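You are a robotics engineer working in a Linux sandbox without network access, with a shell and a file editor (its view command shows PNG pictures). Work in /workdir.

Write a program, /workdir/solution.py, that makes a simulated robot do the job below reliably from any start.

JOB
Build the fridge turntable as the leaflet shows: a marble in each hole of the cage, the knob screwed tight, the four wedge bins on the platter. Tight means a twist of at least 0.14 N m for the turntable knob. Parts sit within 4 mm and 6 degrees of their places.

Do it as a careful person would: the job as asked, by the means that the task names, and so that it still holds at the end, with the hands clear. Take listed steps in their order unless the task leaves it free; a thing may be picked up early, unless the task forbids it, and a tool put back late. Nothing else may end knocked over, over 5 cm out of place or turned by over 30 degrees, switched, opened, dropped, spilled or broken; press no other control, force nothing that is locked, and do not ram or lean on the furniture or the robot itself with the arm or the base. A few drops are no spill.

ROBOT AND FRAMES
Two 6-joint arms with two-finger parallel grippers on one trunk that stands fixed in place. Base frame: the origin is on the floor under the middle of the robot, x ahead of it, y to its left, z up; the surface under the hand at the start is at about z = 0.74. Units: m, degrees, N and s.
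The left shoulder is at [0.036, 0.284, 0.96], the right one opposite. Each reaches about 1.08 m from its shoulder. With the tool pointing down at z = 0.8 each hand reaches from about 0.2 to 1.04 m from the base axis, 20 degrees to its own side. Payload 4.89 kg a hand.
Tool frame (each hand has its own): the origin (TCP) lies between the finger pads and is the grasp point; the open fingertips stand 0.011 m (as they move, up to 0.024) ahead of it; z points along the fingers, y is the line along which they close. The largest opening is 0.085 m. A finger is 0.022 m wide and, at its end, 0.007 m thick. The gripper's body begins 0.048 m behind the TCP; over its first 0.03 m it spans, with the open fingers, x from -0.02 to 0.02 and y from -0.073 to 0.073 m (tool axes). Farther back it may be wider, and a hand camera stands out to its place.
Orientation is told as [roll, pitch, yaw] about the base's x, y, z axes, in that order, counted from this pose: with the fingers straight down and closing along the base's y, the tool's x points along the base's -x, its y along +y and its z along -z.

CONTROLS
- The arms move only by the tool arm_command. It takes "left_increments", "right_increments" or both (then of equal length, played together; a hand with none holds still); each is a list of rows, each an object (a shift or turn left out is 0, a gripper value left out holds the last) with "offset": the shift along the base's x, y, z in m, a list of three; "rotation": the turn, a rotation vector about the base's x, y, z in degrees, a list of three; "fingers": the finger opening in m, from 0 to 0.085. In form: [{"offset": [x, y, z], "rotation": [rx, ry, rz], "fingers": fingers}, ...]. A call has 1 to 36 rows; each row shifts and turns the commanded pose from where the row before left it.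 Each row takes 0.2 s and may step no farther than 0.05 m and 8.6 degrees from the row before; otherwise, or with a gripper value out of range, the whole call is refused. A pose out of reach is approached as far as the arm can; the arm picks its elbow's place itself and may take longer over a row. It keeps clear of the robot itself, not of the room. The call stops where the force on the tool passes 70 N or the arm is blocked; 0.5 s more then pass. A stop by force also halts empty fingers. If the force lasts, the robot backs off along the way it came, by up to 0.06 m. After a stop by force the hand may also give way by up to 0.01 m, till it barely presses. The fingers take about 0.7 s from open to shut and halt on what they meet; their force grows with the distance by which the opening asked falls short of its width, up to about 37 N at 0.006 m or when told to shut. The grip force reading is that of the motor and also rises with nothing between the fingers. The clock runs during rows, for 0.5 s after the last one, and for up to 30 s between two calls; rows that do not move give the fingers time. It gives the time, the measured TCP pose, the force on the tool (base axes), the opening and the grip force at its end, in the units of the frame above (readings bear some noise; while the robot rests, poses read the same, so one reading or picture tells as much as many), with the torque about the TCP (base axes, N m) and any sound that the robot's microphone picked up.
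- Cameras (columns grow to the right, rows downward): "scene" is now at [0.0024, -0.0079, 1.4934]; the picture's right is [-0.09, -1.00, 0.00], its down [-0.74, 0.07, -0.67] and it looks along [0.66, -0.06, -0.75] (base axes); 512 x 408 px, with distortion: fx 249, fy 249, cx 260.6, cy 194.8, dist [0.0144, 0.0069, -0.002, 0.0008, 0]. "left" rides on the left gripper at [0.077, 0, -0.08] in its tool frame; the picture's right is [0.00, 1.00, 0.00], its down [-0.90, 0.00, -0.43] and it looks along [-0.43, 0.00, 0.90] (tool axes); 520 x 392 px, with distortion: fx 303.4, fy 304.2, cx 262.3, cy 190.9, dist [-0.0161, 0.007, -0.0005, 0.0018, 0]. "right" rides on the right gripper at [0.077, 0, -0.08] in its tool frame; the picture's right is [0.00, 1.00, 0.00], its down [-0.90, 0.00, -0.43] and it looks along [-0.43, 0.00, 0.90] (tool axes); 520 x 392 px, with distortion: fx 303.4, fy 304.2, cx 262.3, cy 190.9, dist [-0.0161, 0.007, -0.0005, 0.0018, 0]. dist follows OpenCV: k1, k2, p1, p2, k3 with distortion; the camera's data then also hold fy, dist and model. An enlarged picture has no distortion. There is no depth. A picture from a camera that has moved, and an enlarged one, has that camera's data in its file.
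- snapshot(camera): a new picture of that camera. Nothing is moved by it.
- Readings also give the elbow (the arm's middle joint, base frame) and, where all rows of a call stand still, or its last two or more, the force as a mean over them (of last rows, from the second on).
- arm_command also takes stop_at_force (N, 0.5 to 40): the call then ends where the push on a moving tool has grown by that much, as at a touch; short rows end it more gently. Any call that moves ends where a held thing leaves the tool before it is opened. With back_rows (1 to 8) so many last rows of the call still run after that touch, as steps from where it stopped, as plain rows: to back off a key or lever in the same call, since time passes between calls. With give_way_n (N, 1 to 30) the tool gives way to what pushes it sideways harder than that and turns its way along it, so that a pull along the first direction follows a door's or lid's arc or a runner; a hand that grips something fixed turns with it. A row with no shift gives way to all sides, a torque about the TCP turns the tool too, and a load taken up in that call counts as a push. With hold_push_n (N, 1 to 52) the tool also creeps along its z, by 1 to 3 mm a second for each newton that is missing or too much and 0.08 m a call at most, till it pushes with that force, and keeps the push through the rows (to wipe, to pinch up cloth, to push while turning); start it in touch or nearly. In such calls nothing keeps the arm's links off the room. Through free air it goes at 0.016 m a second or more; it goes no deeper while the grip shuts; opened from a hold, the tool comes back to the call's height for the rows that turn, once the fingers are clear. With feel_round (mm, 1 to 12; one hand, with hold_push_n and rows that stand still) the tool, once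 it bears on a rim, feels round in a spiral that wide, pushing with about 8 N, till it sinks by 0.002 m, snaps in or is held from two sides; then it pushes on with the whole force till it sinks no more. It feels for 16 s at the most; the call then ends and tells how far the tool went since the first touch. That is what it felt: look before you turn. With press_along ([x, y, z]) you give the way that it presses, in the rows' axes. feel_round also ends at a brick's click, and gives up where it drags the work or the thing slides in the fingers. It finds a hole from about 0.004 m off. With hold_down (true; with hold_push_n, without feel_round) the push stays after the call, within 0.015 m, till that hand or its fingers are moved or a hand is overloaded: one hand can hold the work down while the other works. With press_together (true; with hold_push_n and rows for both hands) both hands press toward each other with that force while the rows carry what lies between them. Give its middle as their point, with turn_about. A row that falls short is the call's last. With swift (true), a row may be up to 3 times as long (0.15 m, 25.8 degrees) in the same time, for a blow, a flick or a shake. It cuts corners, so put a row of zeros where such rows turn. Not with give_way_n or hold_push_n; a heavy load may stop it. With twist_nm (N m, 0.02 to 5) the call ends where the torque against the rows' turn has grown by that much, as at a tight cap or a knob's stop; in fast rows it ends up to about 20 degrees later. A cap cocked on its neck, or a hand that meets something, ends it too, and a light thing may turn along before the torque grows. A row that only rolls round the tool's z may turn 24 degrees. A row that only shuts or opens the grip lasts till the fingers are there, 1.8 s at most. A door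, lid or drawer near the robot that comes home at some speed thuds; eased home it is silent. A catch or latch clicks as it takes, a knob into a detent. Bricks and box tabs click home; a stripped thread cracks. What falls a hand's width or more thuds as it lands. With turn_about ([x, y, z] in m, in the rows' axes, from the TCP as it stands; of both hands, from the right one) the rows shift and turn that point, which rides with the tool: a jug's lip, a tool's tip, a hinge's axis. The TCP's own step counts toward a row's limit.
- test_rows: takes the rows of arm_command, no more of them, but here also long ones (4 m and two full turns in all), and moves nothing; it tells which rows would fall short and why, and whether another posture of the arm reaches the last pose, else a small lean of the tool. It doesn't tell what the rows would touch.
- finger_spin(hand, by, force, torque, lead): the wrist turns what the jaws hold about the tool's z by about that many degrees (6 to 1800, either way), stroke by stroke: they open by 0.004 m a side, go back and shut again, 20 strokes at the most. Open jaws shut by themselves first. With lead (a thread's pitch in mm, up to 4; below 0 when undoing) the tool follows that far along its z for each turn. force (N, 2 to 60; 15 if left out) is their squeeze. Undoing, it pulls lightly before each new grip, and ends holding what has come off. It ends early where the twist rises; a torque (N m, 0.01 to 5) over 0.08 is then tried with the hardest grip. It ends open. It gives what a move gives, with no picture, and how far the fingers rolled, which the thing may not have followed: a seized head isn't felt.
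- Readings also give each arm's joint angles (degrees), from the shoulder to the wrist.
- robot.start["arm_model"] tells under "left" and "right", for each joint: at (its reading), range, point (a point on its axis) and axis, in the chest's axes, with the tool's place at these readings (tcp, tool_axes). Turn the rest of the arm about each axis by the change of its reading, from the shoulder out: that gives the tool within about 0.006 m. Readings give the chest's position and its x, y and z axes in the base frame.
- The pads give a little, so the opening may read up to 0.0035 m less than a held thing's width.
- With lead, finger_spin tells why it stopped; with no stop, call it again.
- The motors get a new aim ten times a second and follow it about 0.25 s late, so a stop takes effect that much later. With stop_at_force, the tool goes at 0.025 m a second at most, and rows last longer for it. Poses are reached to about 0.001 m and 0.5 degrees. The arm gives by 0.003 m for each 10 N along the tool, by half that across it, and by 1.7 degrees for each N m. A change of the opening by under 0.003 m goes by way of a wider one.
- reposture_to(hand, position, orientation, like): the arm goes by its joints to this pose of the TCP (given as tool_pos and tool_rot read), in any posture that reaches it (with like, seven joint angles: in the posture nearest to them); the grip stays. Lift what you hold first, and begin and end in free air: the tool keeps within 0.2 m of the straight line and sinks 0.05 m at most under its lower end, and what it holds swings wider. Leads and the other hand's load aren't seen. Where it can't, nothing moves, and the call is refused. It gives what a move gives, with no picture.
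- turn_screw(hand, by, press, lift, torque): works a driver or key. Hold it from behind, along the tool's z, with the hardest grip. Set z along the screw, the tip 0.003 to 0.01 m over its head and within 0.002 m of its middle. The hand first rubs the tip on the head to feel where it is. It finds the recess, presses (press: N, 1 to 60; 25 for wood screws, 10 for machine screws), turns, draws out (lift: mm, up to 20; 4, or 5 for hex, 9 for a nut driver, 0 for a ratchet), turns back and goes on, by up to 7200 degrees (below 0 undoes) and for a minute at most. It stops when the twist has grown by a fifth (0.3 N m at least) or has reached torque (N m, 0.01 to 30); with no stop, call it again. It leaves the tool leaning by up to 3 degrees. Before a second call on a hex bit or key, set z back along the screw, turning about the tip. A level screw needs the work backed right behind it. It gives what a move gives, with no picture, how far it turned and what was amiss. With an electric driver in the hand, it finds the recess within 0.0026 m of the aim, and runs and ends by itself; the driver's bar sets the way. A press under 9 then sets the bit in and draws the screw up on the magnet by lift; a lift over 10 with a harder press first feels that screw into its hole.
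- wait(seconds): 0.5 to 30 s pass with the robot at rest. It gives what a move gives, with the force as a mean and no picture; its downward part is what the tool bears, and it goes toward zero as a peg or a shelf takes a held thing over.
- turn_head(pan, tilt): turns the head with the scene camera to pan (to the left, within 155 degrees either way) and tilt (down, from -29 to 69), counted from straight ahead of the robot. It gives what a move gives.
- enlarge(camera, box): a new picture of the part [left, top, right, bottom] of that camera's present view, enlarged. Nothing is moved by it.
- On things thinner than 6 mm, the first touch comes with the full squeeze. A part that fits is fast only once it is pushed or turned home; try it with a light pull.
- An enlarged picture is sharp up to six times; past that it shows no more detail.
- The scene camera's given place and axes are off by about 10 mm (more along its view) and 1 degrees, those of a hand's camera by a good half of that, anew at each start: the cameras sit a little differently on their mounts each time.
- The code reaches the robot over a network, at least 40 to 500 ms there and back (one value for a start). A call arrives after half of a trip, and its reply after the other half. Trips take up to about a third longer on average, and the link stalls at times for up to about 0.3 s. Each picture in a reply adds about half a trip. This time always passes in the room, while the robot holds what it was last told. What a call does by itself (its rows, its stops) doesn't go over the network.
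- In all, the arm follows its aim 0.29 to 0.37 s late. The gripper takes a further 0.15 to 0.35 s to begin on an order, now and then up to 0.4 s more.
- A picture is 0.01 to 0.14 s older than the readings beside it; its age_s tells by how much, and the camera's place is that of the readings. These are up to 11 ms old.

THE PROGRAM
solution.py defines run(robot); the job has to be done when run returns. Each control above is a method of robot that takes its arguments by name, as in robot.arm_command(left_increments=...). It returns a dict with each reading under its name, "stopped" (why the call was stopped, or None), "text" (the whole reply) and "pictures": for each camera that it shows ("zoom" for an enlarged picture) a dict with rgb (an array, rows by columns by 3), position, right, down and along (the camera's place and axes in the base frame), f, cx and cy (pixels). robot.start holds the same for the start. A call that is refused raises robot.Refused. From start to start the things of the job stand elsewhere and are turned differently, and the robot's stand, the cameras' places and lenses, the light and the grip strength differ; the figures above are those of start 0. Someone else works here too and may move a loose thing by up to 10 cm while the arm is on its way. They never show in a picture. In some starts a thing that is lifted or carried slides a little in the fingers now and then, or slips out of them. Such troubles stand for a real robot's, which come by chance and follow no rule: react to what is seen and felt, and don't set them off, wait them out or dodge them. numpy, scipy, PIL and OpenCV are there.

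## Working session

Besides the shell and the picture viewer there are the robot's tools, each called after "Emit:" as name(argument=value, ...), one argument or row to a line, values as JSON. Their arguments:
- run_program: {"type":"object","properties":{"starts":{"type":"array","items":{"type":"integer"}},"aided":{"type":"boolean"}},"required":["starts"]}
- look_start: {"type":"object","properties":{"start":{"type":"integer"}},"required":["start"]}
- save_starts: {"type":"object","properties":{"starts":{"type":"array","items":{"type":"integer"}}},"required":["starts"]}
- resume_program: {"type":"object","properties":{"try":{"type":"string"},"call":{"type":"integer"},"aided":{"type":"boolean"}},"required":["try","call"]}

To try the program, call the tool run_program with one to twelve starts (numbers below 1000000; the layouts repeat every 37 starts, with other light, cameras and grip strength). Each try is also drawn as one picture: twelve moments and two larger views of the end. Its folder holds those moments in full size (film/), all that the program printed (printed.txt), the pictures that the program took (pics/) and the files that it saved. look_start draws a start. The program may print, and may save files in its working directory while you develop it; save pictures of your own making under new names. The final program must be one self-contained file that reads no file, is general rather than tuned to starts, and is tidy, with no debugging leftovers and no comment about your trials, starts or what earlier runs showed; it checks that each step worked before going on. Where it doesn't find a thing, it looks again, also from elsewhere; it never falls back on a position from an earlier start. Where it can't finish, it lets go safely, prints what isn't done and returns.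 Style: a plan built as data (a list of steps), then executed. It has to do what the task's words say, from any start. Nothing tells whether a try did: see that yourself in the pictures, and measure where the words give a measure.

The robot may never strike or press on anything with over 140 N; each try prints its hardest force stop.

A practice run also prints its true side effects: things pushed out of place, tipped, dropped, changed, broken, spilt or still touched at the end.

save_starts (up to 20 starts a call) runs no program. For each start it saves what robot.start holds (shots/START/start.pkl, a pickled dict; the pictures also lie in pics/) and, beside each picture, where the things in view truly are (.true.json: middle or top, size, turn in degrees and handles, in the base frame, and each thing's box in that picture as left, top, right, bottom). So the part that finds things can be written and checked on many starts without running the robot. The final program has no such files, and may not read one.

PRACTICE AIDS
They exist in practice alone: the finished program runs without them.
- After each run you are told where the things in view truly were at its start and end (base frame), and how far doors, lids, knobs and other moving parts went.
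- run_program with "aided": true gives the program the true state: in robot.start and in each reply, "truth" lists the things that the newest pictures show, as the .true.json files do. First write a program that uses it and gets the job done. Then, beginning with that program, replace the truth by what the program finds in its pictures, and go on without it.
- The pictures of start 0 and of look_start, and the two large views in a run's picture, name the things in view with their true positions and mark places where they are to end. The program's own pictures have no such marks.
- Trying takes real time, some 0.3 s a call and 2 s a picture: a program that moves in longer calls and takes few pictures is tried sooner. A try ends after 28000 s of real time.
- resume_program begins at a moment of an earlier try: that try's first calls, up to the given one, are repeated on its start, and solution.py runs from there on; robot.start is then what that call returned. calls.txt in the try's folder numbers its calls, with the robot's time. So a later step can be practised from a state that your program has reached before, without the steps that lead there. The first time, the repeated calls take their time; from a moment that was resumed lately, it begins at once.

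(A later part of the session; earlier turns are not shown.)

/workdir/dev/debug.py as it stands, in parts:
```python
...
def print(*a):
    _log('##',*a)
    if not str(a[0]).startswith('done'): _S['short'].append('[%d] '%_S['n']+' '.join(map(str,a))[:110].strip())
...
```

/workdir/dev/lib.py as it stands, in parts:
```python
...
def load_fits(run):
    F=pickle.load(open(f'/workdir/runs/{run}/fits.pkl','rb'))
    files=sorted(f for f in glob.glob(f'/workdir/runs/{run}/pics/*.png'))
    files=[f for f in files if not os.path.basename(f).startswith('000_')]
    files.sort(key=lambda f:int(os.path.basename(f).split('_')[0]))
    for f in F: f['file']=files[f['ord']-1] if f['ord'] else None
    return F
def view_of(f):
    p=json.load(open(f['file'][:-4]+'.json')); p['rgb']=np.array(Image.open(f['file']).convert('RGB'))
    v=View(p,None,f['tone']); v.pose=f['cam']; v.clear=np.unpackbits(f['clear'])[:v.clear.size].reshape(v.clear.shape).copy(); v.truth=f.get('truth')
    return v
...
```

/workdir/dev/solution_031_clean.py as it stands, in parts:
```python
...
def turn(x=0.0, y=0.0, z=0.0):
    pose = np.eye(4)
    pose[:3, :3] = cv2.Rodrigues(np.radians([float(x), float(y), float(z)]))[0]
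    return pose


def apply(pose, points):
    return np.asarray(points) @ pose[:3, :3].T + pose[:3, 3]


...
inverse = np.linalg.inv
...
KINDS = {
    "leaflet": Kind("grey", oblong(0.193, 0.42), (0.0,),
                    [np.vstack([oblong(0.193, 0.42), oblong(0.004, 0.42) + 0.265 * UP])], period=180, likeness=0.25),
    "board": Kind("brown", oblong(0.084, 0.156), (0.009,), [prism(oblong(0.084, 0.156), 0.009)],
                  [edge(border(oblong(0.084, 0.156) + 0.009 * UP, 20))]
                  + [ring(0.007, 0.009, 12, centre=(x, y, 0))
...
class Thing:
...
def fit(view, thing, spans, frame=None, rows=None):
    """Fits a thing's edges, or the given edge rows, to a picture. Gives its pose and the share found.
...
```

View /workdir/view/a.png

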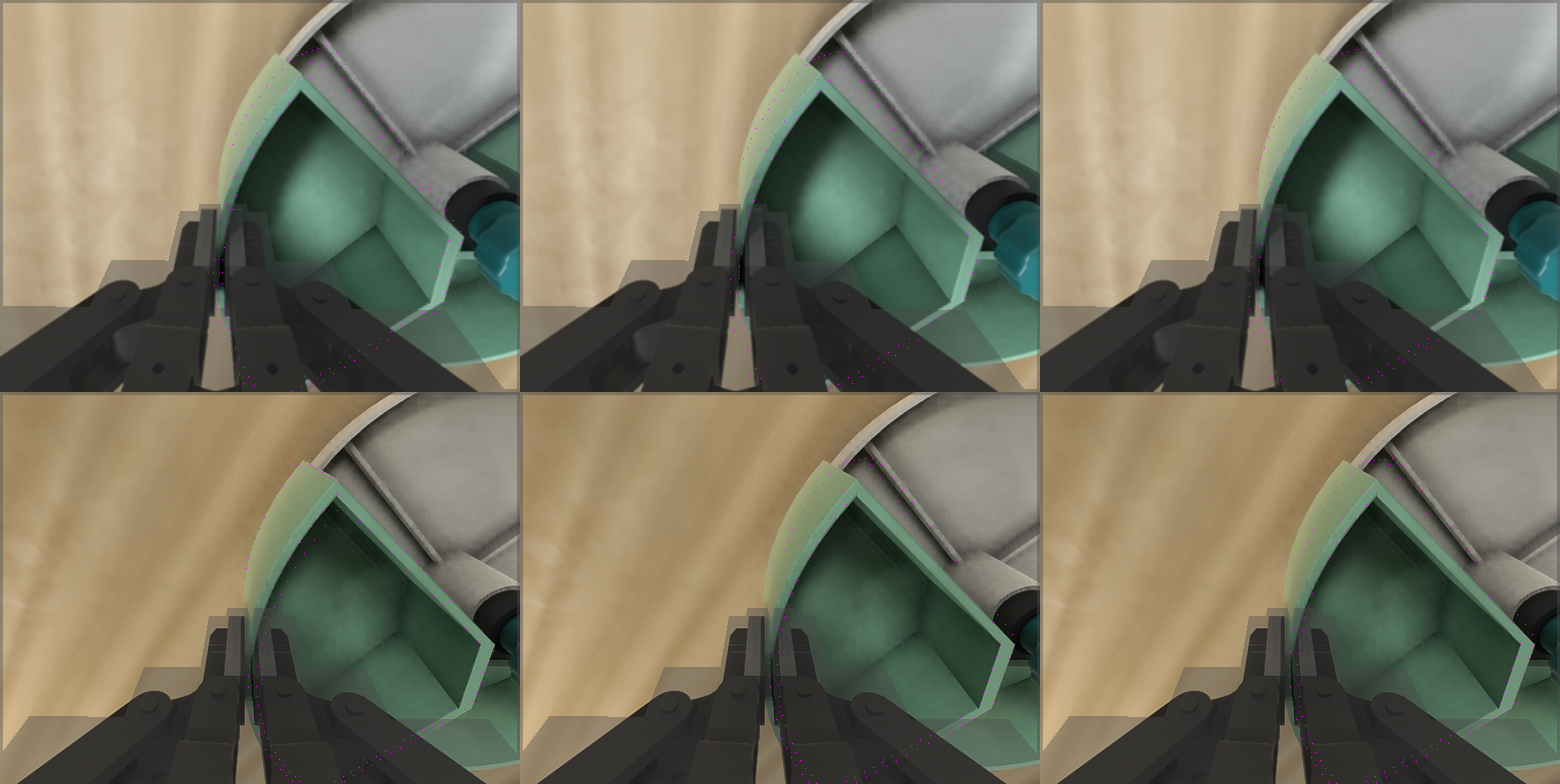

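```bash
cd /workdir && cat > dev/t17.py <<'EOF'
exec(open('/workdir/dev/lib.py').read())
from multiprocessing import Pool
def job(run):
    out=[]
    for n,f in enumerate(load_fits(run)):
        if f['name']!='bin' or f['who'][1]!='check_hold': continue
        v=view_of(f); R=[fit(v,Thing('bin',f['guess']@turn(z=a)),(0.008,0.001,0.008,1,10,1.5),f['frame']) for a in (0,-3,3)]
        p,q=max(R,key=lambda r:r[1]); d=inverse(f['frame'])@p@inverse(f['guess'])@f['frame']
        c=KINDS['bin'].corners; diff=np.abs(apply(p,c)-apply(f['pose'],c))[:,:2].max()*1000
        out.append((q,'%s:%d was %.2f now %s d %s %s diff %.1f'%(run,n,f['q'],[round(float(r[1]),2) for r in R],(d[:3,3]*1000).round(1),Rotation.from_matrix(d[:3,:3]).as_rotvec(True).round(1),diff),diff,np.abs(d[:3,3]).max()))
    return out
runs=[d.split('/')[-1] for p in ('029','030','032') for d in sorted(glob.glob('/workdir/runs/%s_*'%p))]
cv2.setNumThreads(1)
with Pool(4) as P: A=sum(P.map(job,runs),[])
A.sort(); print(len(A))
for i,a in enumerate(A):
    if i<6 or a[2]>1.0 or a[3]>0.003: print(a[1])
EOF
OMP_NUM_THREADS=1 timeout 570 python3 dev/t17.py
```

```text
111
029_start12:132 was 0.73 now [0.73, 0.71, 0.71] d [-0.5  0.   0.1] [0.4 0.1 0.5] diff 0.0
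032_start197:132 was 0.75 now [0.75, 0.75, 0.75] d [0.5 0.9 0.6] [ 0.4 -0.3  0.1] diff 0.0
030_start19:144 was 0.80 now [0.8, 0.79, 0.55] d [-1.7 -1.4  2.2] [ 0.6 -0.5 -0.5] diff 0.0
029_start23:145 was 0.80 now [0.8, 0.78, 0.78] d [-1.   0.5  1.3] [-0.9 -0.1  0.9] diff 0.0
032_start36:179 was 0.81 now [0.81, 0.81, 0.81] d [-0.3  1.4  0.4] [ 0.3 -0.6 -0.9] diff 0.0
032_start535:137 was 0.81 now [0.81, 0.75, 0.8] d [-0.2  0.5  1. ] [-1.3  0.   0.4] diff 0.0
032_start422:145 was 0.89 now [0.89, 0.89, 0.64] d [ 4.  -0.3  3. ] [-0.4 -0.7  4.3] diff 0.0
029_start19:135 was 0.46 now [0.46, 0.51, 0.92] d [-4.1 -2.1  0.6] [-0.5  0.3 -3.7] diff 7.4
030_start19:128 was 0.95 now [0.69, 0.68, 0.96] d [-4.9 -0.4  0.5] [ 0.2  0.2 -4.8] diff 0.1
032_start535:146 was 0.45 now [0.49, 0.5, 0.97] d [-4.8 -1.2  2.2] [-0.2  0.4 -3.7] diff 11.9
032_start422:156 was 0.99 now [0.99, 0.99, 0.99] d [-3.2 -1.4  1.5] [0.2 0.2 2. ] diff 0.0
029_start19:207 was 1.00 now [1.0, 1.0, 1.0] d [-0.2  1.2  3.2] [ 0.6 -0.3 -0.1] diff 0.0
```

```bash
cd /workdir && ls src dev && cat build.sh && grep -n "def check_hold" -A60 src/60_job.py
```

```text
dev:
binfit.py
binpar.py
cagepics.py
cal0.py
collect.py
cols.py
debug.py
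drops.py
events.py
inject.py
lay.py
lg.sh
lib.py
lint.py
margins.py
meas.py
mini.py
mkresume.py
mont.py
mshow.py
proto.py
refit.py
res.py
reshow.py
shotprep.py
show.py
slides.py
solution_014_dev.py
solution_031_clean.py
src_014
src_015
src_022
src_025
src_029
src_031
sub.py
syn.py
t1.py
t10.py
t11.py
t12.py
t13.py
t14.py
t15.py
t16.py
t17.py
t2.py
t3.py
t4.py
t5.py
t6.py
t7.py
t8.py
t9.py
tones.py

src:
10_head.py
20_kinds.py
30_arm.py
40_vision.py
50_bench.py
60_job.py
90_plan.py
#!/bin/sh
# ./build.sh [dev]
cd /workdir; if [ "$1" = dev ]; then cat src/*.py dev/debug.py $2 > solution.py; else cat src/*.py > solution.py; fi; python3 -c "exec(open('solution.py').read())" && wc -l solution.py; date
215:    def check_hold(self, arm):
216-        """Measures how the part lies in the fingers now."""
217-        arm.rest()
218-        held, tool = arm.held, arm.pose
219-        pads = tool @ shift(z=fingertip(arm.opening) - 0.01)
220-        turns = {"marble": (0, 0, 0), "knob": (0, 10, 15), "bin": (1, 10, 5)}.get(held.kind, (1, 10, 1.5))
221-        pose, share = fit(self.close_up(arm, held), held, (0.008, 0.001, 0.008) + turns, pads)
222-        if share < 0.5:
223-            raise Setback(f"the {held.kind} lies askew in the fingers")
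224-        arm.load.pose = inverse(tool) @ pose
225-
226-    def follow_turntable(self, arm, reach, spin):
227-        """Looks for the turntable, as far as it is built, within `reach` of where it was. Tells if it is there."""
228-        base = self.fitted("base")[0]
229-        view = self.close_up(arm, base, 0.03 + reach)
230-        screens = self.assembly() + ([arm.held] if arm.load else [])
231-        rows = []
232-        for part in self.assembly():
233-            if part.kind in ("base", "cage", "platter", "bin"):
234-                on_base = inverse(base.pose) @ part.pose
235-                turned = part.edges_seen(view.eye, screens) @ on_base[:3, :3].T
236-                rows.append(turned + np.outer((1, 0, 0), on_base[:3, 3]))
237-        pose, share = fit(view, base, (reach, reach, 0, 0, 0, spin), rows=np.vstack(rows))
238-        if share > 0.45:
239-            move = pose @ inverse(base.pose)
240-            for part in self.assembly():
241-                part.pose = move @ part.pose
242-        return share > 0.45
243-
244-    def carry(self, arm, places, height, standoff=(0.0, 0.0, 0.0)):
245-        """Brings the load to hang exactly `height` over the best of places(), by way of a standoff."""
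246-        place = None
247-        for checks in range(4):
248-            options = [(pose, 10 * np.abs(pose - place).sum() if checks else cost) for pose, cost in places()]
249-            choice = self.best_place(arm, arm.load, options, arm.aim, arm.opening)
250-            if not choice:
251-                raise Setback(f"the {arm.load.kind} cannot be set down as it is held")
252-            _, place, goal = choice
253-            goal = shift(z=height) @ goal
254-            near = shift(*place[:3, :3] @ standoff) @ goal
255-            change = np.abs(apply(near, CUBE * 0.05) - apply(arm.pose, CUBE * 0.05)).max()
256-            if checks and change < 0.012:
257-                arm.settle(goal)
258-                return
259-            if change > 0.03:
260-                self.travel(arm, near)
261-            else:
262-                arm.move(near, step=0.01)
263-            self.check_hold(arm)
264-            blind = KINDS[arm.load.kind].size > 0.05
265-            if not blind and not self.follow_turntable(arm, 0.004, 4):
266-                raise Setback("the turntable is no longer where it was seen")
267-        raise Setback(f"the {arm.load.kind} does not stay put in the fingers")
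268-
269-    def let_go(self, arm):
270-        thing = arm.held
271-        arm.grip(min(arm.opening + 0.0095, WIDE_OPEN))
272-        arm.rise(0.04, step=0.008)
273-        return thing
274-
275-    def set_down(self, arm):
```

```bash
cd /workdir && wc -l src/* && cat dev/sub.py && diff -r src dev/src_031 && echo same
```

```text
   83 src/10_head.py
  185 src/20_kinds.py
  198 src/30_arm.py
  337 src/40_vision.py
  381 src/50_bench.py
  581 src/60_job.py
   67 src/90_plan.py
 1832 total
def sub(f,a,b):
    s=open(f).read(); assert s.count(a)==1,(f,a,s.count(a)); open(f,'w').write(s.replace(a,b))
def between(f,a,b,new):
    s=open(f).read(); assert s.count(a)==1,(f,a,s.count(a)); i=s.index(a); j=s.index(b,i+1) if b else len(s); open(f,'w').write(s[:i]+new+s[j:])
same
```

```bash
cd /workdir && cat src/10_head.py src/20_kinds.py src/30_arm.py
```

```text
"""Builds the marble turntable: cage, eight marbles, platter, spacer, knob, four wedge bins.

The head camera finds the parts roughly. The hand cameras, calibrated on the cage, measure them on
the table and again in the fingers. Every step is checked by sight and touch and redone if it failed.
Lengths are in metres, angles in degrees, poses are 4 x 4 matrices in the base frame.
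"""
import itertools
from contextlib import suppress
from dataclasses import dataclass
from functools import cached_property, lru_cache

import cv2
import numpy as np
from scipy import ndimage
from scipy.optimize import least_squares, minimize
from scipy.spatial import ConvexHull
from scipy.spatial.transform import Rotation


class Setback(Exception):
    """An attempt went wrong in a way that another attempt may mend."""


# ---------------------------------------------------------------------------------- geometry

def shift(x=0.0, y=0.0, z=0.0):
    pose = np.eye(4)
    pose[:3, 3] = x, y, z
    return pose


def turn(x=0.0, y=0.0, z=0.0):
    pose = np.eye(4)
    pose[:3, :3] = cv2.Rodrigues(np.radians([float(x), float(y), float(z)]))[0]
    return pose


def apply(pose, points):
    return np.asarray(points) @ pose[:3, :3].T + pose[:3, 3]


def unit(v):
    return v / np.maximum(np.linalg.norm(v, axis=-1, keepdims=True), 1e-12)


def wrap(angle, period=360.0):
    return (angle + period / 2) % period - period / 2


def bearing(v):
    return np.degrees(np.arctan2(v[1], v[0]))


def apart(a, b):
    """Level distance between two points."""
    return float(np.hypot(a[0] - b[0], a[1] - b[1]))


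def swing(a, b):
    """The shortest rotation vector that takes direction a to direction b."""
    axis = np.cross(a, b)
    return unit(axis) * np.degrees(np.arctan2(np.linalg.norm(axis), np.dot(a, b)))


def tilt_of(pose):
    return float(np.degrees(np.arccos(np.clip(pose[2, 2], -1, 1))))


def arc(radius, z=0.0, count=48, start=0.0, end=360.0):
    angles = np.radians(np.linspace(start, end, count + 1))
    return np.c_[radius * np.cos(angles), radius * np.sin(angles), np.full(count + 1, z)]


UP = np.array([0.0, 0.0, 1.0])
FINGERS_DOWN = np.diag([-1.0, 1.0, -1.0, 1.0])
inverse = np.linalg.inv


def attitude(yaw, pitch=0.0):
    """A tool orientation: pitched about its closing axis, then turned about the vertical."""
    return turn(z=yaw) @ turn(y=pitch) @ FINGERS_DOWN


# ---------------------------------------------------------------------------------- the parts
# A part's frame lies on its underside, on the turntable's axis; a marble's in its middle.

MARBLE_RADIUS = 0.010
DIMPLE_LIFT = 0.006     # how much higher a marble lies in a dimple of the board than on the table
HOLES = arc(0.058, count=8)[:8]
POST_TOP = 0.103
THREAD, THREAD_PITCH_MM = 0.010, 1.5
BIN_RADIUS, BIN_INSET, BIN_WALL, BIN_HEIGHT = 0.105, 0.00375, 0.003, 0.0545
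SEAT = {"cage": 0.010, "marble": 0.020, "platter": 0.030, "spacer": 0.080, "knob": 0.093, "bin": 0.034}
# The side from which an edge shows, as outward and upward parts.
TOP, NEAR_SIDE, FAR_SIDE, ANY_SIDE = (0, 1), (1, 0), (-1, 0.15), (0, 0)


def edge(curve, facing=TOP):
    """Rows of point, direction and the side from which it shows, along a counterclockwise curve."""
    along = unit(np.diff(curve, axis=0))
    normal = facing[0] * np.cross(along, UP) + facing[1] * UP
    return np.stack([(curve[1:] + curve[:-1]) / 2, along, normal], axis=1)


def ring(radius, z, count=48, facing=TOP, centre=(0.0, 0.0, 0.0)):
    return edge(arc(radius / np.cos(np.pi / count), z, count) + centre, facing)


def lobes(z):
    """The outline of the knob's head."""
    return arc(0.01755 + 0.0005 * np.cos(np.linspace(0, 24 * np.pi, 97)), z, 96)


def border(corners, count):
    sides = [np.linspace(a, b, count, endpoint=False) for a, b in zip(corners, np.roll(corners, -1, axis=0))]
    return np.vstack(sides + [corners[0]])


def wedge(inset, radius, corner, z):
    """A bin's outline: a quarter disc with its point cut off."""
    start = np.degrees(np.arcsin(inset / radius))
    bow = arc(radius, z, 30, start, 90 - start)
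    a, b = (inset, corner, z), (corner, inset, z)
    return np.vstack([bow, np.linspace(bow[-1], a, 17)[1:], np.linspace(a, b, 7)[1:],
                      np.linspace(b, bow[0], 17)[1:]])


def oblong(depth, width):
    return np.array([(1, -1, 0), (1, 1, 0), (-1, 1, 0), (-1, -1, 0)]) * (depth / 2, width / 2, 0)


def prism(outline, top):
    return np.vstack([outline, outline * (1, 1, 0) + top * UP])


def drum(radius, top, bottom=0.0):
    return prism(arc(radius, bottom, 20)[:-1], top)


@dataclass(eq=False)
class Kind:
    colour: str
    footprint: np.ndarray
    levels: tuple           # heights at which it fills its footprint
    solids: list            # corner points of convex pieces
    edges: list = ()
    period: float = 0.0     # the turn after which it looks the same; 0 if it is round
    width: float = 0.0      # between the pads when it is held
    count: int = 1
    likeness: float = 0.5   # how well a patch of its colour must match its footprint
    tips_to: float = 90.0   # the steepest tilt in which it is looked for after a fall

    @cached_property
    def planes(self):
        return [np.unique(ConvexHull(solid).equations.round(6), axis=0) for solid in self.solids]

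    @cached_property
    def corners(self):
        return np.vstack(self.solids)

    @cached_property
    def bulk(self):
        """Points all through its main piece."""
        return np.vstack([self.middle + share * (self.solids[0] - self.middle) for share in (0.3, 0.55, 0.8)])

    @cached_property
    def edge_rows(self):
        return np.vstack(self.edges)

    @cached_property
    def middle(self):
        return (self.solids[0].min(axis=0) + self.solids[0].max(axis=0)) / 2

    @cached_property
    def size(self):
        return float(np.linalg.norm(self.solids[0] - self.middle, axis=1).max())


BIN_OUTLINE = wedge(BIN_INSET, BIN_RADIUS, 0.0247, 0.0)
BIN_UPRIGHTS = np.array([(BIN_OUTLINE[corner] + z * UP, UP, edge(BIN_OUTLINE, NEAR_SIDE)[corner - back, 2])
                         for corner in (0, 30, 46, 52) for back in (0, 1) for z in np.linspace(0.006, 0.049, 6)])
BIN_FLIP = shift(z=BIN_HEIGHT) @ turn(z=90) @ turn(x=180)
RIBS = [edge(apply(turn(z=yaw), np.linspace((0.022, y, 0.012), (0.102, y, 0.012), 15)))
        for yaw in (0, 90, 180, 270) for y in (-0.0015, 0.0015)]
PLATTER_WALLS = [prism(np.vstack([arc(0.107, 0, 1, a, a + 15), arc(0.112, 0, 1, a, a + 15)]), 0.020)
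                 for a in range(0, 360, 15)] + [prism(oblong(0.214, 0.003), 0.012), prism(oblong(0.003, 0.214), 0.012)]
KINDS = {
    "leaflet": Kind("grey", oblong(0.193, 0.42), (0.0,),
                    [np.vstack([oblong(0.193, 0.42), oblong(0.004, 0.42) + 0.265 * UP])], period=180, likeness=0.25),
    "board": Kind("brown", oblong(0.084, 0.156), (0.009,), [prism(oblong(0.084, 0.156), 0.009)],
                  [edge(border(oblong(0.084, 0.156) + 0.009 * UP, 20))]
                  + [ring(0.007, 0.009, 12, centre=(x, y, 0))
                     for x in (-0.02, 0.02) for y in (-0.054, -0.018, 0.018, 0.054)], period=180, likeness=0.45),
    "base": Kind("grey", arc(0.085), (0.002, 0.014), [drum(0.086, 0.014), drum(0.008, POST_TOP)],
                 [ring(0.0848, 0.014, 80), ring(0.0808, 0.014, 80)], likeness=0.42),
    "cage": Kind("orange", arc(0.076), (0.0, 0.007), [drum(0.077, 0.007), drum(0.017, 0.018)],
                 [ring(0.076, 0.007, 64), ring(0.017, 0.018, 32)]
                 + [ring(0.0111, 0.007, 20, centre=hole) for hole in HOLES],
                 period=45, width=0.034, likeness=0.25),
    "marble": Kind("blue", arc(MARBLE_RADIUS), (0.006, 0.014), [drum(0.010, 0.010, -0.010)],
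                   [ring(0.0099, 0.0, 60)], width=0.020, count=8, likeness=0.38, tips_to=0),
    "platter": Kind("grey", arc(0.110), (0.003, 0.020), [drum(0.111, 0.020), drum(0.016, 0.050)],
                    [ring(0.110, 0.020, 90), ring(0.107, 0.020, 90), ring(0.107, 0.004, 24, FAR_SIDE),
                     ring(0.016, 0.050, 40), ring(0.007, 0.050, 16)] + RIBS, period=90, width=0.031, likeness=0.4),
    "hollow platter": Kind("grey", arc(0.110), (), [drum(0.111, 0.003), drum(0.016, 0.050)] + PLATTER_WALLS),
    "spacer": Kind("black", arc(0.014), (0.001, 0.012), [drum(0.014, 0.012)],
                   [ring(0.014, 0.0118, 60, FAR_SIDE), ring(0.014, 0.0002, 60, NEAR_SIDE)], width=0.028),
    "knob": Kind("teal", arc(0.018), (0.015, 0.029), [drum(0.018, 0.030, 0.015), drum(0.011, 0.015)],
                 [edge(lobes(0.029), FAR_SIDE), edge(lobes(0.0155), NEAR_SIDE)], period=30, width=0.036,
                 likeness=0.42, tips_to=180),
    "bin": Kind("green", BIN_OUTLINE, (0.003, BIN_HEIGHT), [prism(BIN_OUTLINE[::2], BIN_HEIGHT)],
                [edge(BIN_OUTLINE + BIN_HEIGHT * UP, ANY_SIDE), edge(BIN_OUTLINE, NEAR_SIDE), BIN_UPRIGHTS,
                 edge(wedge(BIN_INSET + BIN_WALL, BIN_RADIUS - BIN_WALL, 0.0285, BIN_HEIGHT))],
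                period=360, width=0.004, count=4),
}


@dataclass(eq=False)
class Thing:
    kind: str
    pose: np.ndarray
    fitted: bool = False    # it is part of the turntable by now
    fallen: bool = False    # it does not stand upright on the table

    @property
    def origin(self):
        return self.pose[:3, 3]

    @property
    def middle(self):
        return apply(self.pose, KINDS[self.kind].middle)

    @property
    def body(self):
        return apply(self.pose, np.vstack([KINDS[self.kind].corners, KINDS[self.kind].bulk]))

    def edges_seen(self, eye, screens=()):
        """Its edge rows that the other things leave in sight."""
        rows = KINDS[self.kind].edge_rows
        if self.kind == "marble":
            rows = apply(turn(*swing(UP, unit(apply(inverse(self.pose), eye)))), rows)
        screens = [other for other in screens if other.distance(self.middle) > 0]
        return rows[~hidden(eye, apply(self.pose, rows[:, 0]), screens)]

    def distance(self, points):
        """From each point to this thing; below 0 inside it."""
        local = apply(inverse(self.pose), points)
        return np.min([(local @ planes[:, :3].T + planes[:, 3]).max(axis=-1)
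                       for planes in KINDS[self.kind].planes], axis=0)


def clearance(points, things, enough=0.03):
    """The least distance from the points to the things, up to `enough`."""
    least = enough
    for thing in things:
        corners = apply(thing.pose, KINDS[thing.kind].corners)
        near = ((points > corners.min(axis=0) - enough) & (points < corners.max(axis=0) + enough)).all(axis=1)
        if near.any():
            least = min(least, thing.distance(points[near]).min())
    return least


def hidden(eye, points, things):
    """For each point, whether one of the things stands between it and the eye."""
    rays = points[:, None] + np.geomspace(0.003, 0.4, 50)[:, None] * unit(eye - points)[:, None]
    return np.any([np.zeros(len(points))] + [thing.distance(rays).min(axis=1) < 0 for thing in things], axis=0)


# ---------------------------------------------------------------------------------- the hands

NOMINAL_TABLE = 0.74
WIDE_OPEN = 0.085
PAD_HALF_WIDTH = 0.011


def fingertip(opening):
    """How far the fingertips stand ahead of the TCP."""
    return 0.0243 - 0.057 + np.sqrt(0.057 ** 2 - (opening / 2 - 0.005) ** 2)


def hand_boxes(opening):
    """The hand as boxes (x, y and z ranges in the tool frame), the fingers' first."""
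    half, tip = opening / 2, fingertip(opening)
    finger = [(PAD_HALF_WIDTH, (half, half + 0.007), (tip - 0.006, tip)),
              (PAD_HALF_WIDTH, (half, half + 0.014), (tip - 0.040, tip - 0.006)),
              (0.015, (half, half + 0.030), (tip - 0.062, tip - 0.040)),
              (0.020, (0.0, 0.050 + 0.55 * half), (-0.055, tip - 0.062)),
              (0.020, (0.0, 0.064 + 0.22 * half), (-0.085, -0.055))]
    boxes = [((-x, x), tuple(sorted((side * y[0], side * y[1]))), z)
             for x, y, z in finger for side in (-1, 1)]
    return boxes + [((-0.04, 0.04), (-0.04, 0.04), (-0.30, -0.085)),
                    ((0.04, 0.105), (-0.025, 0.025), (-0.125, -0.07)),
                    ((-0.056, -0.03), (-0.02, 0.02), (-0.122, -0.08))]


@lru_cache(maxsize=None)
def hand_points(opening):
    """Points on the hand's surface, densest at the fingertips."""
    points = []
    for box in hand_boxes(opening):
        spacing = 0.006 if box[2][1] > 0 else 0.012 if box[2][1] > -0.06 else 0.022
        grid = np.array(list(itertools.product(
            *(np.linspace(a, b, int(np.ceil((b - a) / spacing)) + 1) for a, b in box))))
        points.append(grid[np.isclose(grid[:, :, None], np.array(box)).any(axis=(1, 2))])
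    return np.vstack(points)


class Arm:
    """One arm: what it can reach, its moves and what it holds."""

    def __init__(self, robot, name):
        self.robot, self.name = robot, name
        self.reading = robot.start
        self.aim = self.pose
        self.load = None
        self.focus = None       # where the part was that it last went for or held
        self.mount_error = None
        model = robot.start["arm_model"][name]
        chest = np.array(robot.start["chest position"])
        point, axis = np.array(model["point"]) + chest, np.array(model["axis"])
        tcp = np.array(model["tcp"]) + chest
        self.root = point[0]
        self.side = np.sign(self.root[1])
        self.sideways = (point[5] - point[0]) @ axis[1]
        self.wrist_link = np.linalg.norm(np.cross(point[6] - point[5], axis[6]))
        self.tool_length = abs((tcp - point[5]) @ axis[6])
        self.stretch = sum(np.linalg.norm(np.cross(point[b] - point[a], axis[1]))
                           for a, b in ((1, 3), (3, 4)))
        self.camera = inverse(self.pose) @ camera_pose(robot.start["pictures"][name])
        self.home = shift(0.44, 0.58 * self.side, 1.08) @ attitude(20 * self.side)

    @property
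    def pose(self):
        pose = shift(*self.reading[self.name + "_tool_pos"])
        angles = self.reading[self.name + "_tool_rot"]
        pose[:3, :3] = Rotation.from_euler("xyz", angles, degrees=True).as_matrix()
        return pose @ FINGERS_DOWN

    @property
    def opening(self):
        return float(np.clip(round(self.reading[self.name + "_width"], 3), 0.0, WIDE_OPEN))

    @property
    def held(self):
        """The load where it is now; `load` itself is told in the tool frame."""
        return Thing(self.load.kind, self.pose @ self.load.pose)

    def heading(self, point):
        """The bearing of the arm's plane when the wrist stands over this point."""
        distance = max(apart(point, self.root), 0.2)
        return bearing(point[:2] - self.root[:2]) - np.degrees(np.arcsin(self.sideways / distance))

    def posture(self, pose):
        """At this tool pose: the distance from shoulder to wrist, the last joint's angle, the wrist's joints."""
        along, ahead = pose[:3, 2], -pose[:3, 0]
        wrist = pose[:3, 3] - self.tool_length * along
        normal = turn(z=self.heading(wrist))[:3, 1]
        link = unit(np.cross(along, normal))
        bend = wrist - self.wrist_link * link
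        span = np.linalg.norm(np.cross(bend - self.root, normal))
        roll = np.degrees(np.arctan2(np.cross(ahead, link) @ along, link @ ahead))
        return span, roll, np.vstack([bend - np.outer((1, 0.5, 0), self.sideways * normal), wrist])

    def reaches(self, pose, things=(), spare=1.0):
        """Whether it can take this pose with its wrist well clear of the table and the things."""
        span, roll, joints = self.posture(pose)
        return (0.2 < span < self.stretch - 0.008 - 0.010 * spare and abs(roll) < 164 - 6 * spare
                and joints[:, 2].min() > NOMINAL_TABLE + 0.095 + 0.01 * spare
                and clearance(joints[:3], things, 0.1) > 0.08 + 0.005 * spare)

    def line(self, start, goal):
        """A straight path as a function of 0..1 that keeps the wrist in range, and its whole turn."""
        ends = []
        for pose in (start, goal):
            lean = swing(-UP, pose[:3, 2])
            yaw = bearing(-(turn(*-lean) @ pose)[:3, 0])
            near = self.heading(pose[:3, 3]) + self.posture(pose)[1]
            ends.append(np.r_[pose[:3, 3], lean, near + wrap(yaw - near)])

        def at(share):
            v = ends[0] + share * (ends[1] - ends[0])
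            return shift(*v[:3]) @ turn(*v[3:6]) @ attitude(v[6])

        change = ends[1] - ends[0]
        return at, np.linalg.norm(change[3:6]) + abs(change[6])

    def stations(self, start, goal):
        """Poses close together along a straight path."""
        at, angle = self.line(start, goal)
        count = int(max(np.linalg.norm((goal - start)[:3, 3]) / 0.012, angle / 8)) + 2
        return map(at, np.linspace(0, 1, count))

    def command(self, rows, **options):
        self.reading = self.robot.arm_command(**{self.name + "_increments": rows}, **options)
        return self.reading["stopped"]

    def move(self, *goals, step=0.04, touch=None, fingers=None):
        """Goes through the goals on straight lines. Tells whether a push of `touch` N ended it."""
        poses = [self.aim]
        for goal in goals:
            at, angle = self.line(poses[-1], goal)
            need = max(np.linalg.norm(goal[:3, 3] - poses[-1][:3, 3]) / step, angle / 8.0)
            if need > 1e-3:
                count = int(np.ceil(need))
                pace = np.ones(count) if touch else np.r_[0.4, np.ones(count), 0.5, 0.15]
                poses += [at(share) for share in np.cumsum(pace) / pace.sum()]
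        options = {"stop_at_force": touch} if touch else {}
        for first in range(0, len(poses) - 1, 36):
            part = poses[first:first + 37]
            rows = [{"offset": (b[:3, 3] - a[:3, 3]).tolist(),
                     "rotation": Rotation.from_matrix(b[:3, :3] @ a[:3, :3].T).as_rotvec(True).tolist()}
                    for a, b in zip(part, part[1:])]
            if fingers is not None and abs(fingers - self.opening) > 0.003:
                rows[0]["fingers"] = fingers
            stopped = self.command(rows, **options)
            error = self.pose - part[-1]
            off = max(np.linalg.norm(error[:3, 3]), 0.12 * np.abs(error[:3, :3]).max())
            self.aim = self.pose if stopped or off > 0.0016 else part[-1]
            self.check_load()
            if touch and stopped:
                return True
            if stopped or off > 0.01:
                raise Setback(f"the {self.name} arm did not get there: {stopped or 'it fell short'}")
        return False

    def settle(self, goal, tolerance=0.0006):
        """Goes to a pose nearby and trims off what the joints' play leaves."""
        self.move(goal, step=0.015)
        for _ in range(4):
            error = goal[:3, 3] - self.pose[:3, 3]
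            if np.linalg.norm(error[:2]) < tolerance:
                break
            self.move(shift(*0.7 * error) @ self.aim)

    def rise(self, height, step=0.015):
        self.move(shift(z=height) @ self.aim, step=step)

    def lower(self, depth, step=0.0015, touch=4.0, up=UP):
        """Goes down by `depth` at most. Tells whether it came to bear on something."""
        return self.move(shift(*-depth * up) @ self.aim, step=step, touch=touch)

    def feel_round(self):
        """Presses down lightly and feels round for the hole."""
        self.command([{}] * 3, hold_push_n=5, feel_round=3, press_along=[0, 0, -1])
        self.aim = self.pose
        self.check_load()
        self.rise(0.002)

    def grip(self, opening):
        self.load = None
        self.command([{"fingers": float(opening)}])

    def rest(self, seconds=0.5):
        self.reading = self.robot.wait(seconds=seconds)
        self.check_load()

    def check_load(self):
        if not self.load:
            return
        name, self.focus = self.load.kind, self.held.middle
        if self.opening < KINDS[name].width * 0.4:
            self.load = None
            self.rise(0.07)
            raise Setback(f"the {name} slipped out of the {self.name} hand")
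```

```bash
cd /workdir && cat src/40_vision.py
```

```text
# ---------------------------------------------------------------------------------- seeing

MAP_CELL = 0.002
MAP_CORNER = np.array([0.2, -0.9])
MAP_SIZE = (550, 900)
FINEST_PIXEL = 0.00027


def camera_pose(picture):
    pose = shift(*picture["position"])
    u, _, v = np.linalg.svd(np.array([picture["right"], picture["down"], picture["along"]]).T)
    pose[:3, :3] = u @ v
    return pose


def nudge(six):
    return shift(*six[:3]) @ turn(*six[3:6])


class View:
    """A picture, freed of distortion, with its camera. Colours are told against the table's."""

    def __init__(self, picture, mount_error=None, table_tone=None):
        self.lens = np.array([[picture["f"], 0, picture["cx"]],
                              [0, picture.get("fy", picture["f"]), picture["cy"]], [0, 0, 1.0]])
        self.rgb = np.ascontiguousarray(picture["rgb"]).astype(np.float32)
        self.size = self.rgb.shape[1::-1]
        if np.any(picture.get("dist", 0)):
            maps = cv2.initUndistortRectifyMap(self.lens, np.array(picture["dist"], float), None,
                                               self.lens, self.size, cv2.CV_32FC1)
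            self.rgb = cv2.remap(self.rgb, *maps, cv2.INTER_LINEAR, borderMode=cv2.BORDER_REPLICATE)
        self.told_pose = camera_pose(picture)
        self.pose = self.told_pose if mount_error is None else self.told_pose @ nudge(mount_error)
        self.table_tone = table_tone
        self.clear = np.zeros(self.rgb.shape[:2], np.uint8)
        self.clear[3:-3, 3:-3] = 1

    @property
    def eye(self):
        return self.pose[:3, 3]

    def project(self, points):
        local = (points - self.eye) @ self.pose[:3, :3] @ self.lens.T
        return local[..., :2] / np.maximum(local[..., 2:], 0.005)

    def hide(self, corners):
        """Marks what lies behind this convex body as not seen."""
        cv2.fillConvexPoly(self.clear, cv2.convexHull(self.project(corners).round().astype(np.int32)), 0)

    @staticmethod
    def sample(image, pixels):
        """The image at an array (rows by columns by 2) of pixels; 0 outside."""
        return cv2.remap(image.astype(np.float32, copy=False), pixels.astype(np.float32), None, cv2.INTER_LINEAR)

    def sees(self, points):
        return self.sample(self.clear, self.project(points)[None])[0] > 0.99

    def from_above(self, image, z):
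        """The image laid on the level plane at height z, in the map's cells (rows are y)."""
        plane = np.array([[MAP_CELL, 0, 0], [0, MAP_CELL, 0], np.r_[MAP_CORNER, z] - self.eye]).T
        to_pixels = self.lens @ self.pose[:3, :3].T @ plane
        laid = cv2.warpPerspective(image.astype(np.float32), to_pixels, MAP_SIZE,
                                   flags=cv2.INTER_LINEAR | cv2.WARP_INVERSE_MAP)
        rows, columns = np.ogrid[:MAP_SIZE[1], :MAP_SIZE[0]]
        laid[to_pixels[2, 0] * columns + to_pixels[2, 1] * rows + to_pixels[2, 2] <= 0] = 0
        return laid

    @cached_property
    def tone(self):
        """Logarithms of red to green, blue to green and brightness."""
        rgb = cv2.GaussianBlur(self.rgb, (0, 0), 0.7) + 8
        return np.log(np.dstack([rgb[..., 0] / rgb[..., 1], rgb[..., 2] / rgb[..., 1], rgb.mean(axis=2)]))

    @cached_property
    def colours(self):
        """A mask for each of the parts' colours."""
        red, blue, light = np.moveaxis(self.tone - self.table_tone, 2, 0)
        most_red = red + 0.18 * (self.rgb[..., 0] > 247)  # red is the first to clip in a bright picture
        return {"table": (red < 0.07) & (most_red > -0.07) & (np.abs(blue) < 0.09) & (light > -0.6),
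                "brown": (red - blue > 0.085) & (red < 0.24),
                "orange": (most_red > 0.24) & (blue < -0.12),
                "grey": (blue - red > 0.18) & (blue > 0.11) & (most_red > -0.28) & (light > -1.1),
                "black": (light < 0.85 * (blue - red - 1)) & (red > -0.28) & (red < 0.1) & (blue > -0.02)
                & (blue < 0.45),
                "blue": (blue > 0.42) & (blue > -0.55 * red) & (red < -0.2),
                "teal": (red < -0.62) & (blue > 0.15) & (blue < -0.5 * red),
                "green": (most_red < -0.24) & (red > -0.8) & (blue < 0.19),
                "cool": most_red < -0.26}

    def colour_share(self, thing):
        """How much of a thing's body shows in the thing's colour."""
        kind = KINDS[thing.kind]
        return self.sample(self.colours[kind.colour], self.project(apply(thing.pose, kind.bulk))[None]).mean()

    def silhouette(self, things, margin=0.0):
        """The pixels that these things cover."""
        mask = np.zeros_like(self.clear)
        for thing in things:
            for solid in KINDS[thing.kind].solids:
                pixels = self.project(apply(thing.pose, solid + margin * unit(solid - solid.mean(axis=0))))
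                cv2.fillConvexPoly(mask, cv2.convexHull((8 * pixels).round().astype(np.int32)), 1, shift=3)
        return mask

    def traces(self, name, known):
        """1 where a kind's colour shows and no known thing accounts for it, below 0 where it does not show."""
        colour = KINDS[name].colour
        shown = self.colours[colour]
        if name == "knob":  # its gloss makes it paler or greener in places
            others = self.silhouette([thing for thing in known if thing.kind in ("bin", "marble")], 0.005)
            shown = ndimage.binary_propagation(shown, mask=self.colours["cool"] & (others == 0))
        alike = [thing for thing in known if KINDS[thing.kind].colour == colour or thing.kind == "leaflet"]
        return np.where(ndimage.binary_fill_holes(shown), 1.0 - self.silhouette(alike, 0.003),
                        0.6 * self.silhouette(known) - 1).astype(np.float32) * self.clear

    @cached_property
    def slopes(self):
        smooth = cv2.GaussianBlur(self.rgb, (0, 0), 0.9)
        return [cv2.Sobel(smooth, cv2.CV_32F, *order) / 8 for order in ((1, 0), (0, 1))]

    @cached_property
    def grain(self):
        """Each pixel's edge direction as a doubled angle; its length nears 1 on a clear edge."""
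        gx, gy = self.slopes
        xx, yy, xy = (gx * gx).sum(axis=2), (gy * gy).sum(axis=2), (gx * gy).sum(axis=2)
        return np.dstack([xx - yy, 2 * xy]) / (xx + yy + 50)[..., None]


@lru_cache(maxsize=None)
def stencil(name, yaw):
    """Weights that reward a part's colour just inside its footprint and punish it just outside."""
    kind = KINDS[name]
    band = 3 if kind.size < 0.03 else 5
    outline = apply(turn(z=yaw), kind.footprint - kind.middle)[:, :2] / MAP_CELL
    half = int(np.abs(outline).max()) + band + 2
    cells = np.dstack(np.mgrid[-half:half + 1, -half:half + 1][::-1])
    planes = ConvexHull(outline).equations
    outside = (cells @ planes[:, :2].T + planes[:, 2]).max(axis=2)
    inner, outer = (outside <= 0) & (outside > -band), (outside > 1) & (outside < band + 1)
    return (inner / inner.sum() - outer / outer.sum()).astype(np.float32) / 2


def spot(views, name, floor, within=1.0):
    """Finds things of one kind that stand at the height `floor`, by colour and footprint; best first."""
    kind = KINDS[name]
    votes, voters = 0.0, 0.0
    for view in views:
        heights = [floor + level for level in kind.levels]
        filled = np.min([view.from_above(view.colours[kind.colour], z) for z in heights], axis=0)
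        seen = np.min([view.from_above(view.clear, z) for z in heights], axis=0) * within
        votes, voters = votes + (2 * filled - 1) * seen, voters + seen
    evidence = (votes / np.maximum(voters, 1)).astype(np.float32)
    x, y, width, height = cv2.boundingRect((evidence > 0).astype(np.uint8))
    if not width:
        return []
    left, top = max(x - 12, 0), max(y - 12, 0)
    evidence = evidence[top:y + height + 12, left:x + width + 12]
    yaws = {"bin": range(0, 360, 8), "board": range(0, 180, 5), "leaflet": range(-30, 31, 2)}.get(name, [0])
    scores = np.array([cv2.filter2D(evidence, -1, stencil(name, yaw), borderType=cv2.BORDER_CONSTANT)
                       for yaw in yaws])
    best = scores.max(axis=0)
    things = []
    while best.max() > kind.likeness and len(things) < 30:
        row, column = np.unravel_index(best.argmax(), best.shape)
        middle = MAP_CORNER + MAP_CELL * np.array([left + column, top + row])
        pose = (shift(*middle, floor - kind.corners[:, 2].min()) @ turn(z=yaws[scores[:, row, column].argmax()])
                @ shift(*-kind.middle[:2]))
        things.append(Thing(name, pose))
        cv2.circle(best, (int(column), int(row)), int(1.15 * kind.size / MAP_CELL), -1.0, -1)
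    return things


def patches(views, name, known, floor, within):
    """The middles of the patches of a kind's colour that the known things do not account for."""
    kind = KINDS[name]
    height = floor + np.ptp(kind.solids[0][:, 2])
    laid = np.max([view.from_above(view.traces(name, known), height) for view in views], axis=0)
    solid = ndimage.binary_opening((laid > 0.5) & within, iterations=int(kind.size / 0.02) + 1)
    _, _, stats, middles = cv2.connectedComponentsWithStats(solid.astype(np.uint8))
    shares = stats[:, cv2.CC_STAT_AREA] * MAP_CELL ** 2 / ConvexHull(kind.footprint[:, :2]).volume
    return [np.r_[MAP_CORNER + MAP_CELL * middle, height] for middle in middles[(shares > 0.2) & (shares < 5)]]


def fit_silhouette(views, name, known, point):
    """The pose of a part that lies anyhow near a point, and the share of it that the views bear out."""
    kind = KINDS[name]
    traces = [view.traces(name, known) for view in views]

    def masks(pose):
        return [view.silhouette([Thing(name, pose @ shift(*-kind.middle))]) for view in views]

    def score(pose):
        return sum(cv2.mean(trace, mask)[0] * cv2.countNonZero(mask) for trace, mask in zip(traces, masks(pose)))

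    def climb(pose, stride, effort):
        def moved(six):
            return pose @ nudge(six * np.repeat((kind.size, min(kind.tips_to, 90)), 3))

        options = {"initial_simplex": stride * np.eye(7, 6, -1), "maxfev": effort, "xatol": 0.002, "fatol": 5}
        return moved(minimize(lambda six: -score(moved(six)), np.zeros(6), method="Nelder-Mead", options=options).x)

    grid = point + (kind.size + 0.05) * np.mgrid[-1:1:41j, -1:1:41j, -0.3:1:27j].reshape(3, 41, -1).T
    votes = sum(view.sample(trace, view.project(grid)) for view, trace in zip(views, traces))
    middle = shift(*grid[votes > votes.max() - 0.5].mean(axis=0))
    poses = [middle @ turn(*vector) for vector in Rotation.create_group("I").as_rotvec(True)]
    poses = [pose for pose in poses if tilt_of(pose) <= kind.tips_to]
    for stride, effort, kept in ((0.3, 60, 12), (0.2, 200, 4), (0.1, 300, 2), (0.05, 300, 1)):
        poses = sorted((climb(pose, stride, effort) for pose in poses),
                       key=lambda pose: (tilt_of(pose) > kind.tips_to + 10, -score(pose)))[:kept]
    share = np.mean([cv2.mean(trace.clip(0), mask)[0] for trace, mask in zip(traces, masks(poses[0]))])
    return poses[0] @ shift(*-kind.middle), share


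def shown_edges(view, rows, pose):
    """The edge points that face the camera, each with a second point a little along the edge."""
    points, along, facing = np.moveaxis(rows, 1, 0)
    eye = apply(inverse(pose), view.eye)
    shown = (unit(eye - points) * facing).sum(axis=1) >= 0.08 * facing.any(axis=1)
    return points[shown], points[shown] + 1e-4 * along[shown]


def drawn_edges(view, poses, edges):
    """The edge points' pixels and normals in the picture, for one pose or an array of them."""
    here, there = (view.project(points @ np.swapaxes(poses[..., :3, :3], -1, -2) + poses[..., None, :3, 3])
                   for points in edges)
    return here, unit(there - here)[..., ::-1] * (1, -1)


def match_edges(view, rows, pose, reach):
    """Pairs model points with picture edges up to `reach` pixels off. Also gives the share paired."""
    edges = shown_edges(view, rows, pose)
    pixels, normals = drawn_edges(view, pose, edges)
    offsets = np.arange(-reach - 0.1, reach + 0.15, 0.1)
    pixels = pixels[:, None] + offsets[:, None] * normals[:, None]
    gx, gy = (view.sample(slope, pixels) for slope in view.slopes)
    strength = np.linalg.norm(gx * normals[:, None, :1] + gy * normals[:, None, 1:], axis=2)
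    strength = ndimage.gaussian_filter1d(strength, 5, axis=1, mode="nearest")
    peak = strength.argmax(axis=1)
    seen = view.sample(view.clear, pixels).min(axis=1) > 0.99
    good = seen & (peak > 0) & (peak < len(offsets) - 1) & (strength.max(axis=1) > 3.5)
    return edges[0][good], pixels[good, peak[good]], normals[good], good.sum() / max(seen.sum(), 15)


def edge_misses(view, pose, match):
    points, pixels, normals, _ = match
    return ((view.project(apply(pose, points)) - pixels) * normals).sum(axis=1)


def fit(view, thing, spans, frame=None, rows=None):
    """Fits a thing's edges, or the given edge rows, to a picture. Gives its pose and the share found.

    `spans` tells how far it may lie from its pose so far: three shifts and three turns along the
    axes of `frame` (the base's axes at the thing's middle if left out).
    """
    guess, spans = thing.pose, np.array(spans, float)
    free = np.flatnonzero(spans)
    frame = shift(*thing.middle) if frame is None else frame
    rows = thing.edges_seen(view.eye) if rows is None else rows
    if len(shown_edges(view, rows, guess)[0]) < 12:
        return guess, 0.0
    in_frame = inverse(frame) @ guess

    def poses(shares):
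        six = np.zeros((len(shares), 6))
        six[:, free] = shares * spans[free]
        moves = np.tile(np.eye(4), (len(six), 1, 1))
        moves[:, :3, :3] = Rotation.from_rotvec(six[:, 3:], degrees=True).as_matrix()
        moves[:, :3, 3] = six[:, :3]
        return frame @ moves @ in_frame

    def lattice(counts, blur):
        axes = [np.arange(-n, n + 1) * blur / r for n, r in zip(counts, reach)]
        return np.array(list(itertools.product(*axes)))

    def polish(shares):
        for window in (3.0, 2.0, 2.0):
            match = match_edges(view, rows, poses(shares[None])[0], window)
            shares = least_squares(lambda s: np.r_[edge_misses(view, poses(s[None])[0], match), 0.5 * s],
                                   shares, loss="soft_l1", f_scale=0.5).x
        pose = poses(shares[None])[0]
        return pose, match_edges(view, rows, pose, 1.5)[3]

    edges = shown_edges(view, rows, guess)
    pixels, normals = drawn_edges(view, guess, edges)
    moved = drawn_edges(view, poses(0.1 * np.eye(len(free))), edges)[0] - pixels
    reach = 10 * np.abs((moved * normals).sum(axis=2)).max(axis=1) + 1e-6
    blur = 1.5
    while np.prod(2 * np.round(reach / blur) + 1) > 2500:
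        blur *= 1.15
    tried = lattice(np.round(reach / blur), blur)
    while True:
        pixels, normals = drawn_edges(view, poses(tried), edges)
        grain = view.sample(cv2.GaussianBlur(view.grain * view.clear[..., None], (0, 0), 0.6 * blur), pixels)
        nx, ny = np.moveaxis(normals, 2, 0)
        scores = (grain[..., 0] * (nx * nx - ny * ny) + grain[..., 1] * 2 * nx * ny).sum(axis=1)
        best = tried[np.argsort(-scores)[:8]]
        edges = shown_edges(view, rows, poses(best[:1])[0])
        if blur < 1.2:
            break
        blur *= 0.6
        tried = (best[:, None] + lattice((reach > blur).astype(int), blur)).reshape(-1, len(free))
    return max(polish(np.zeros(len(free))), polish(best[0]), key=lambda result: result[1])


def opening_score(views, pose):
    """Tells a bin's open side from its bottom: above 0 if its inner rim shows where this pose has it."""
    thing = Thing("bin", pose)
    poses = {view: fit(view, thing, (0.003, 0.003, 0.003, 4, 4, 4))[0]
             for view in views if unit(view.eye - thing.middle) @ pose[:3, 2] > 0.3}
    return sum(match_edges(view, KINDS["bin"].edges[-1], exact, 1.2)[3] - 0.5 for view, exact in poses.items())


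def solve_mount(views, poses):
    """A camera's mounting error, from its views of the cage and the pose that each view suggests.

    Gives the error, the cage's true pose and the least share of its edges that a view bears out.
    """
    first = poses[0]
    yaw = bearing(first[:3, 0])
    poses = [pose @ turn(z=45 * round((yaw - bearing(pose[:3, 0])) / 45)) for pose in poses]

    def place(x):
        for view in views:
            view.pose = view.told_pose @ nudge(x)
        return shift(*x[6:9]) @ turn(z=x[9])

    def misses(x):
        cage = place(x)
        return np.concatenate([edge_misses(view, cage, match) for view, match in zip(views, matches)])

    x = np.r_[np.zeros(6), first[:3, 3], yaw]
    for _ in range(3):
        matches = [match_edges(view, KINDS["cage"].edge_rows, pose, 2.0) for view, pose in zip(views, poses)]
        x = least_squares(misses, x, loss="soft_l1", f_scale=0.5, x_scale="jac").x
        poses = [place(x)] * len(views)
    return x[:6], poses[0], min(match[3] for match in matches)
```

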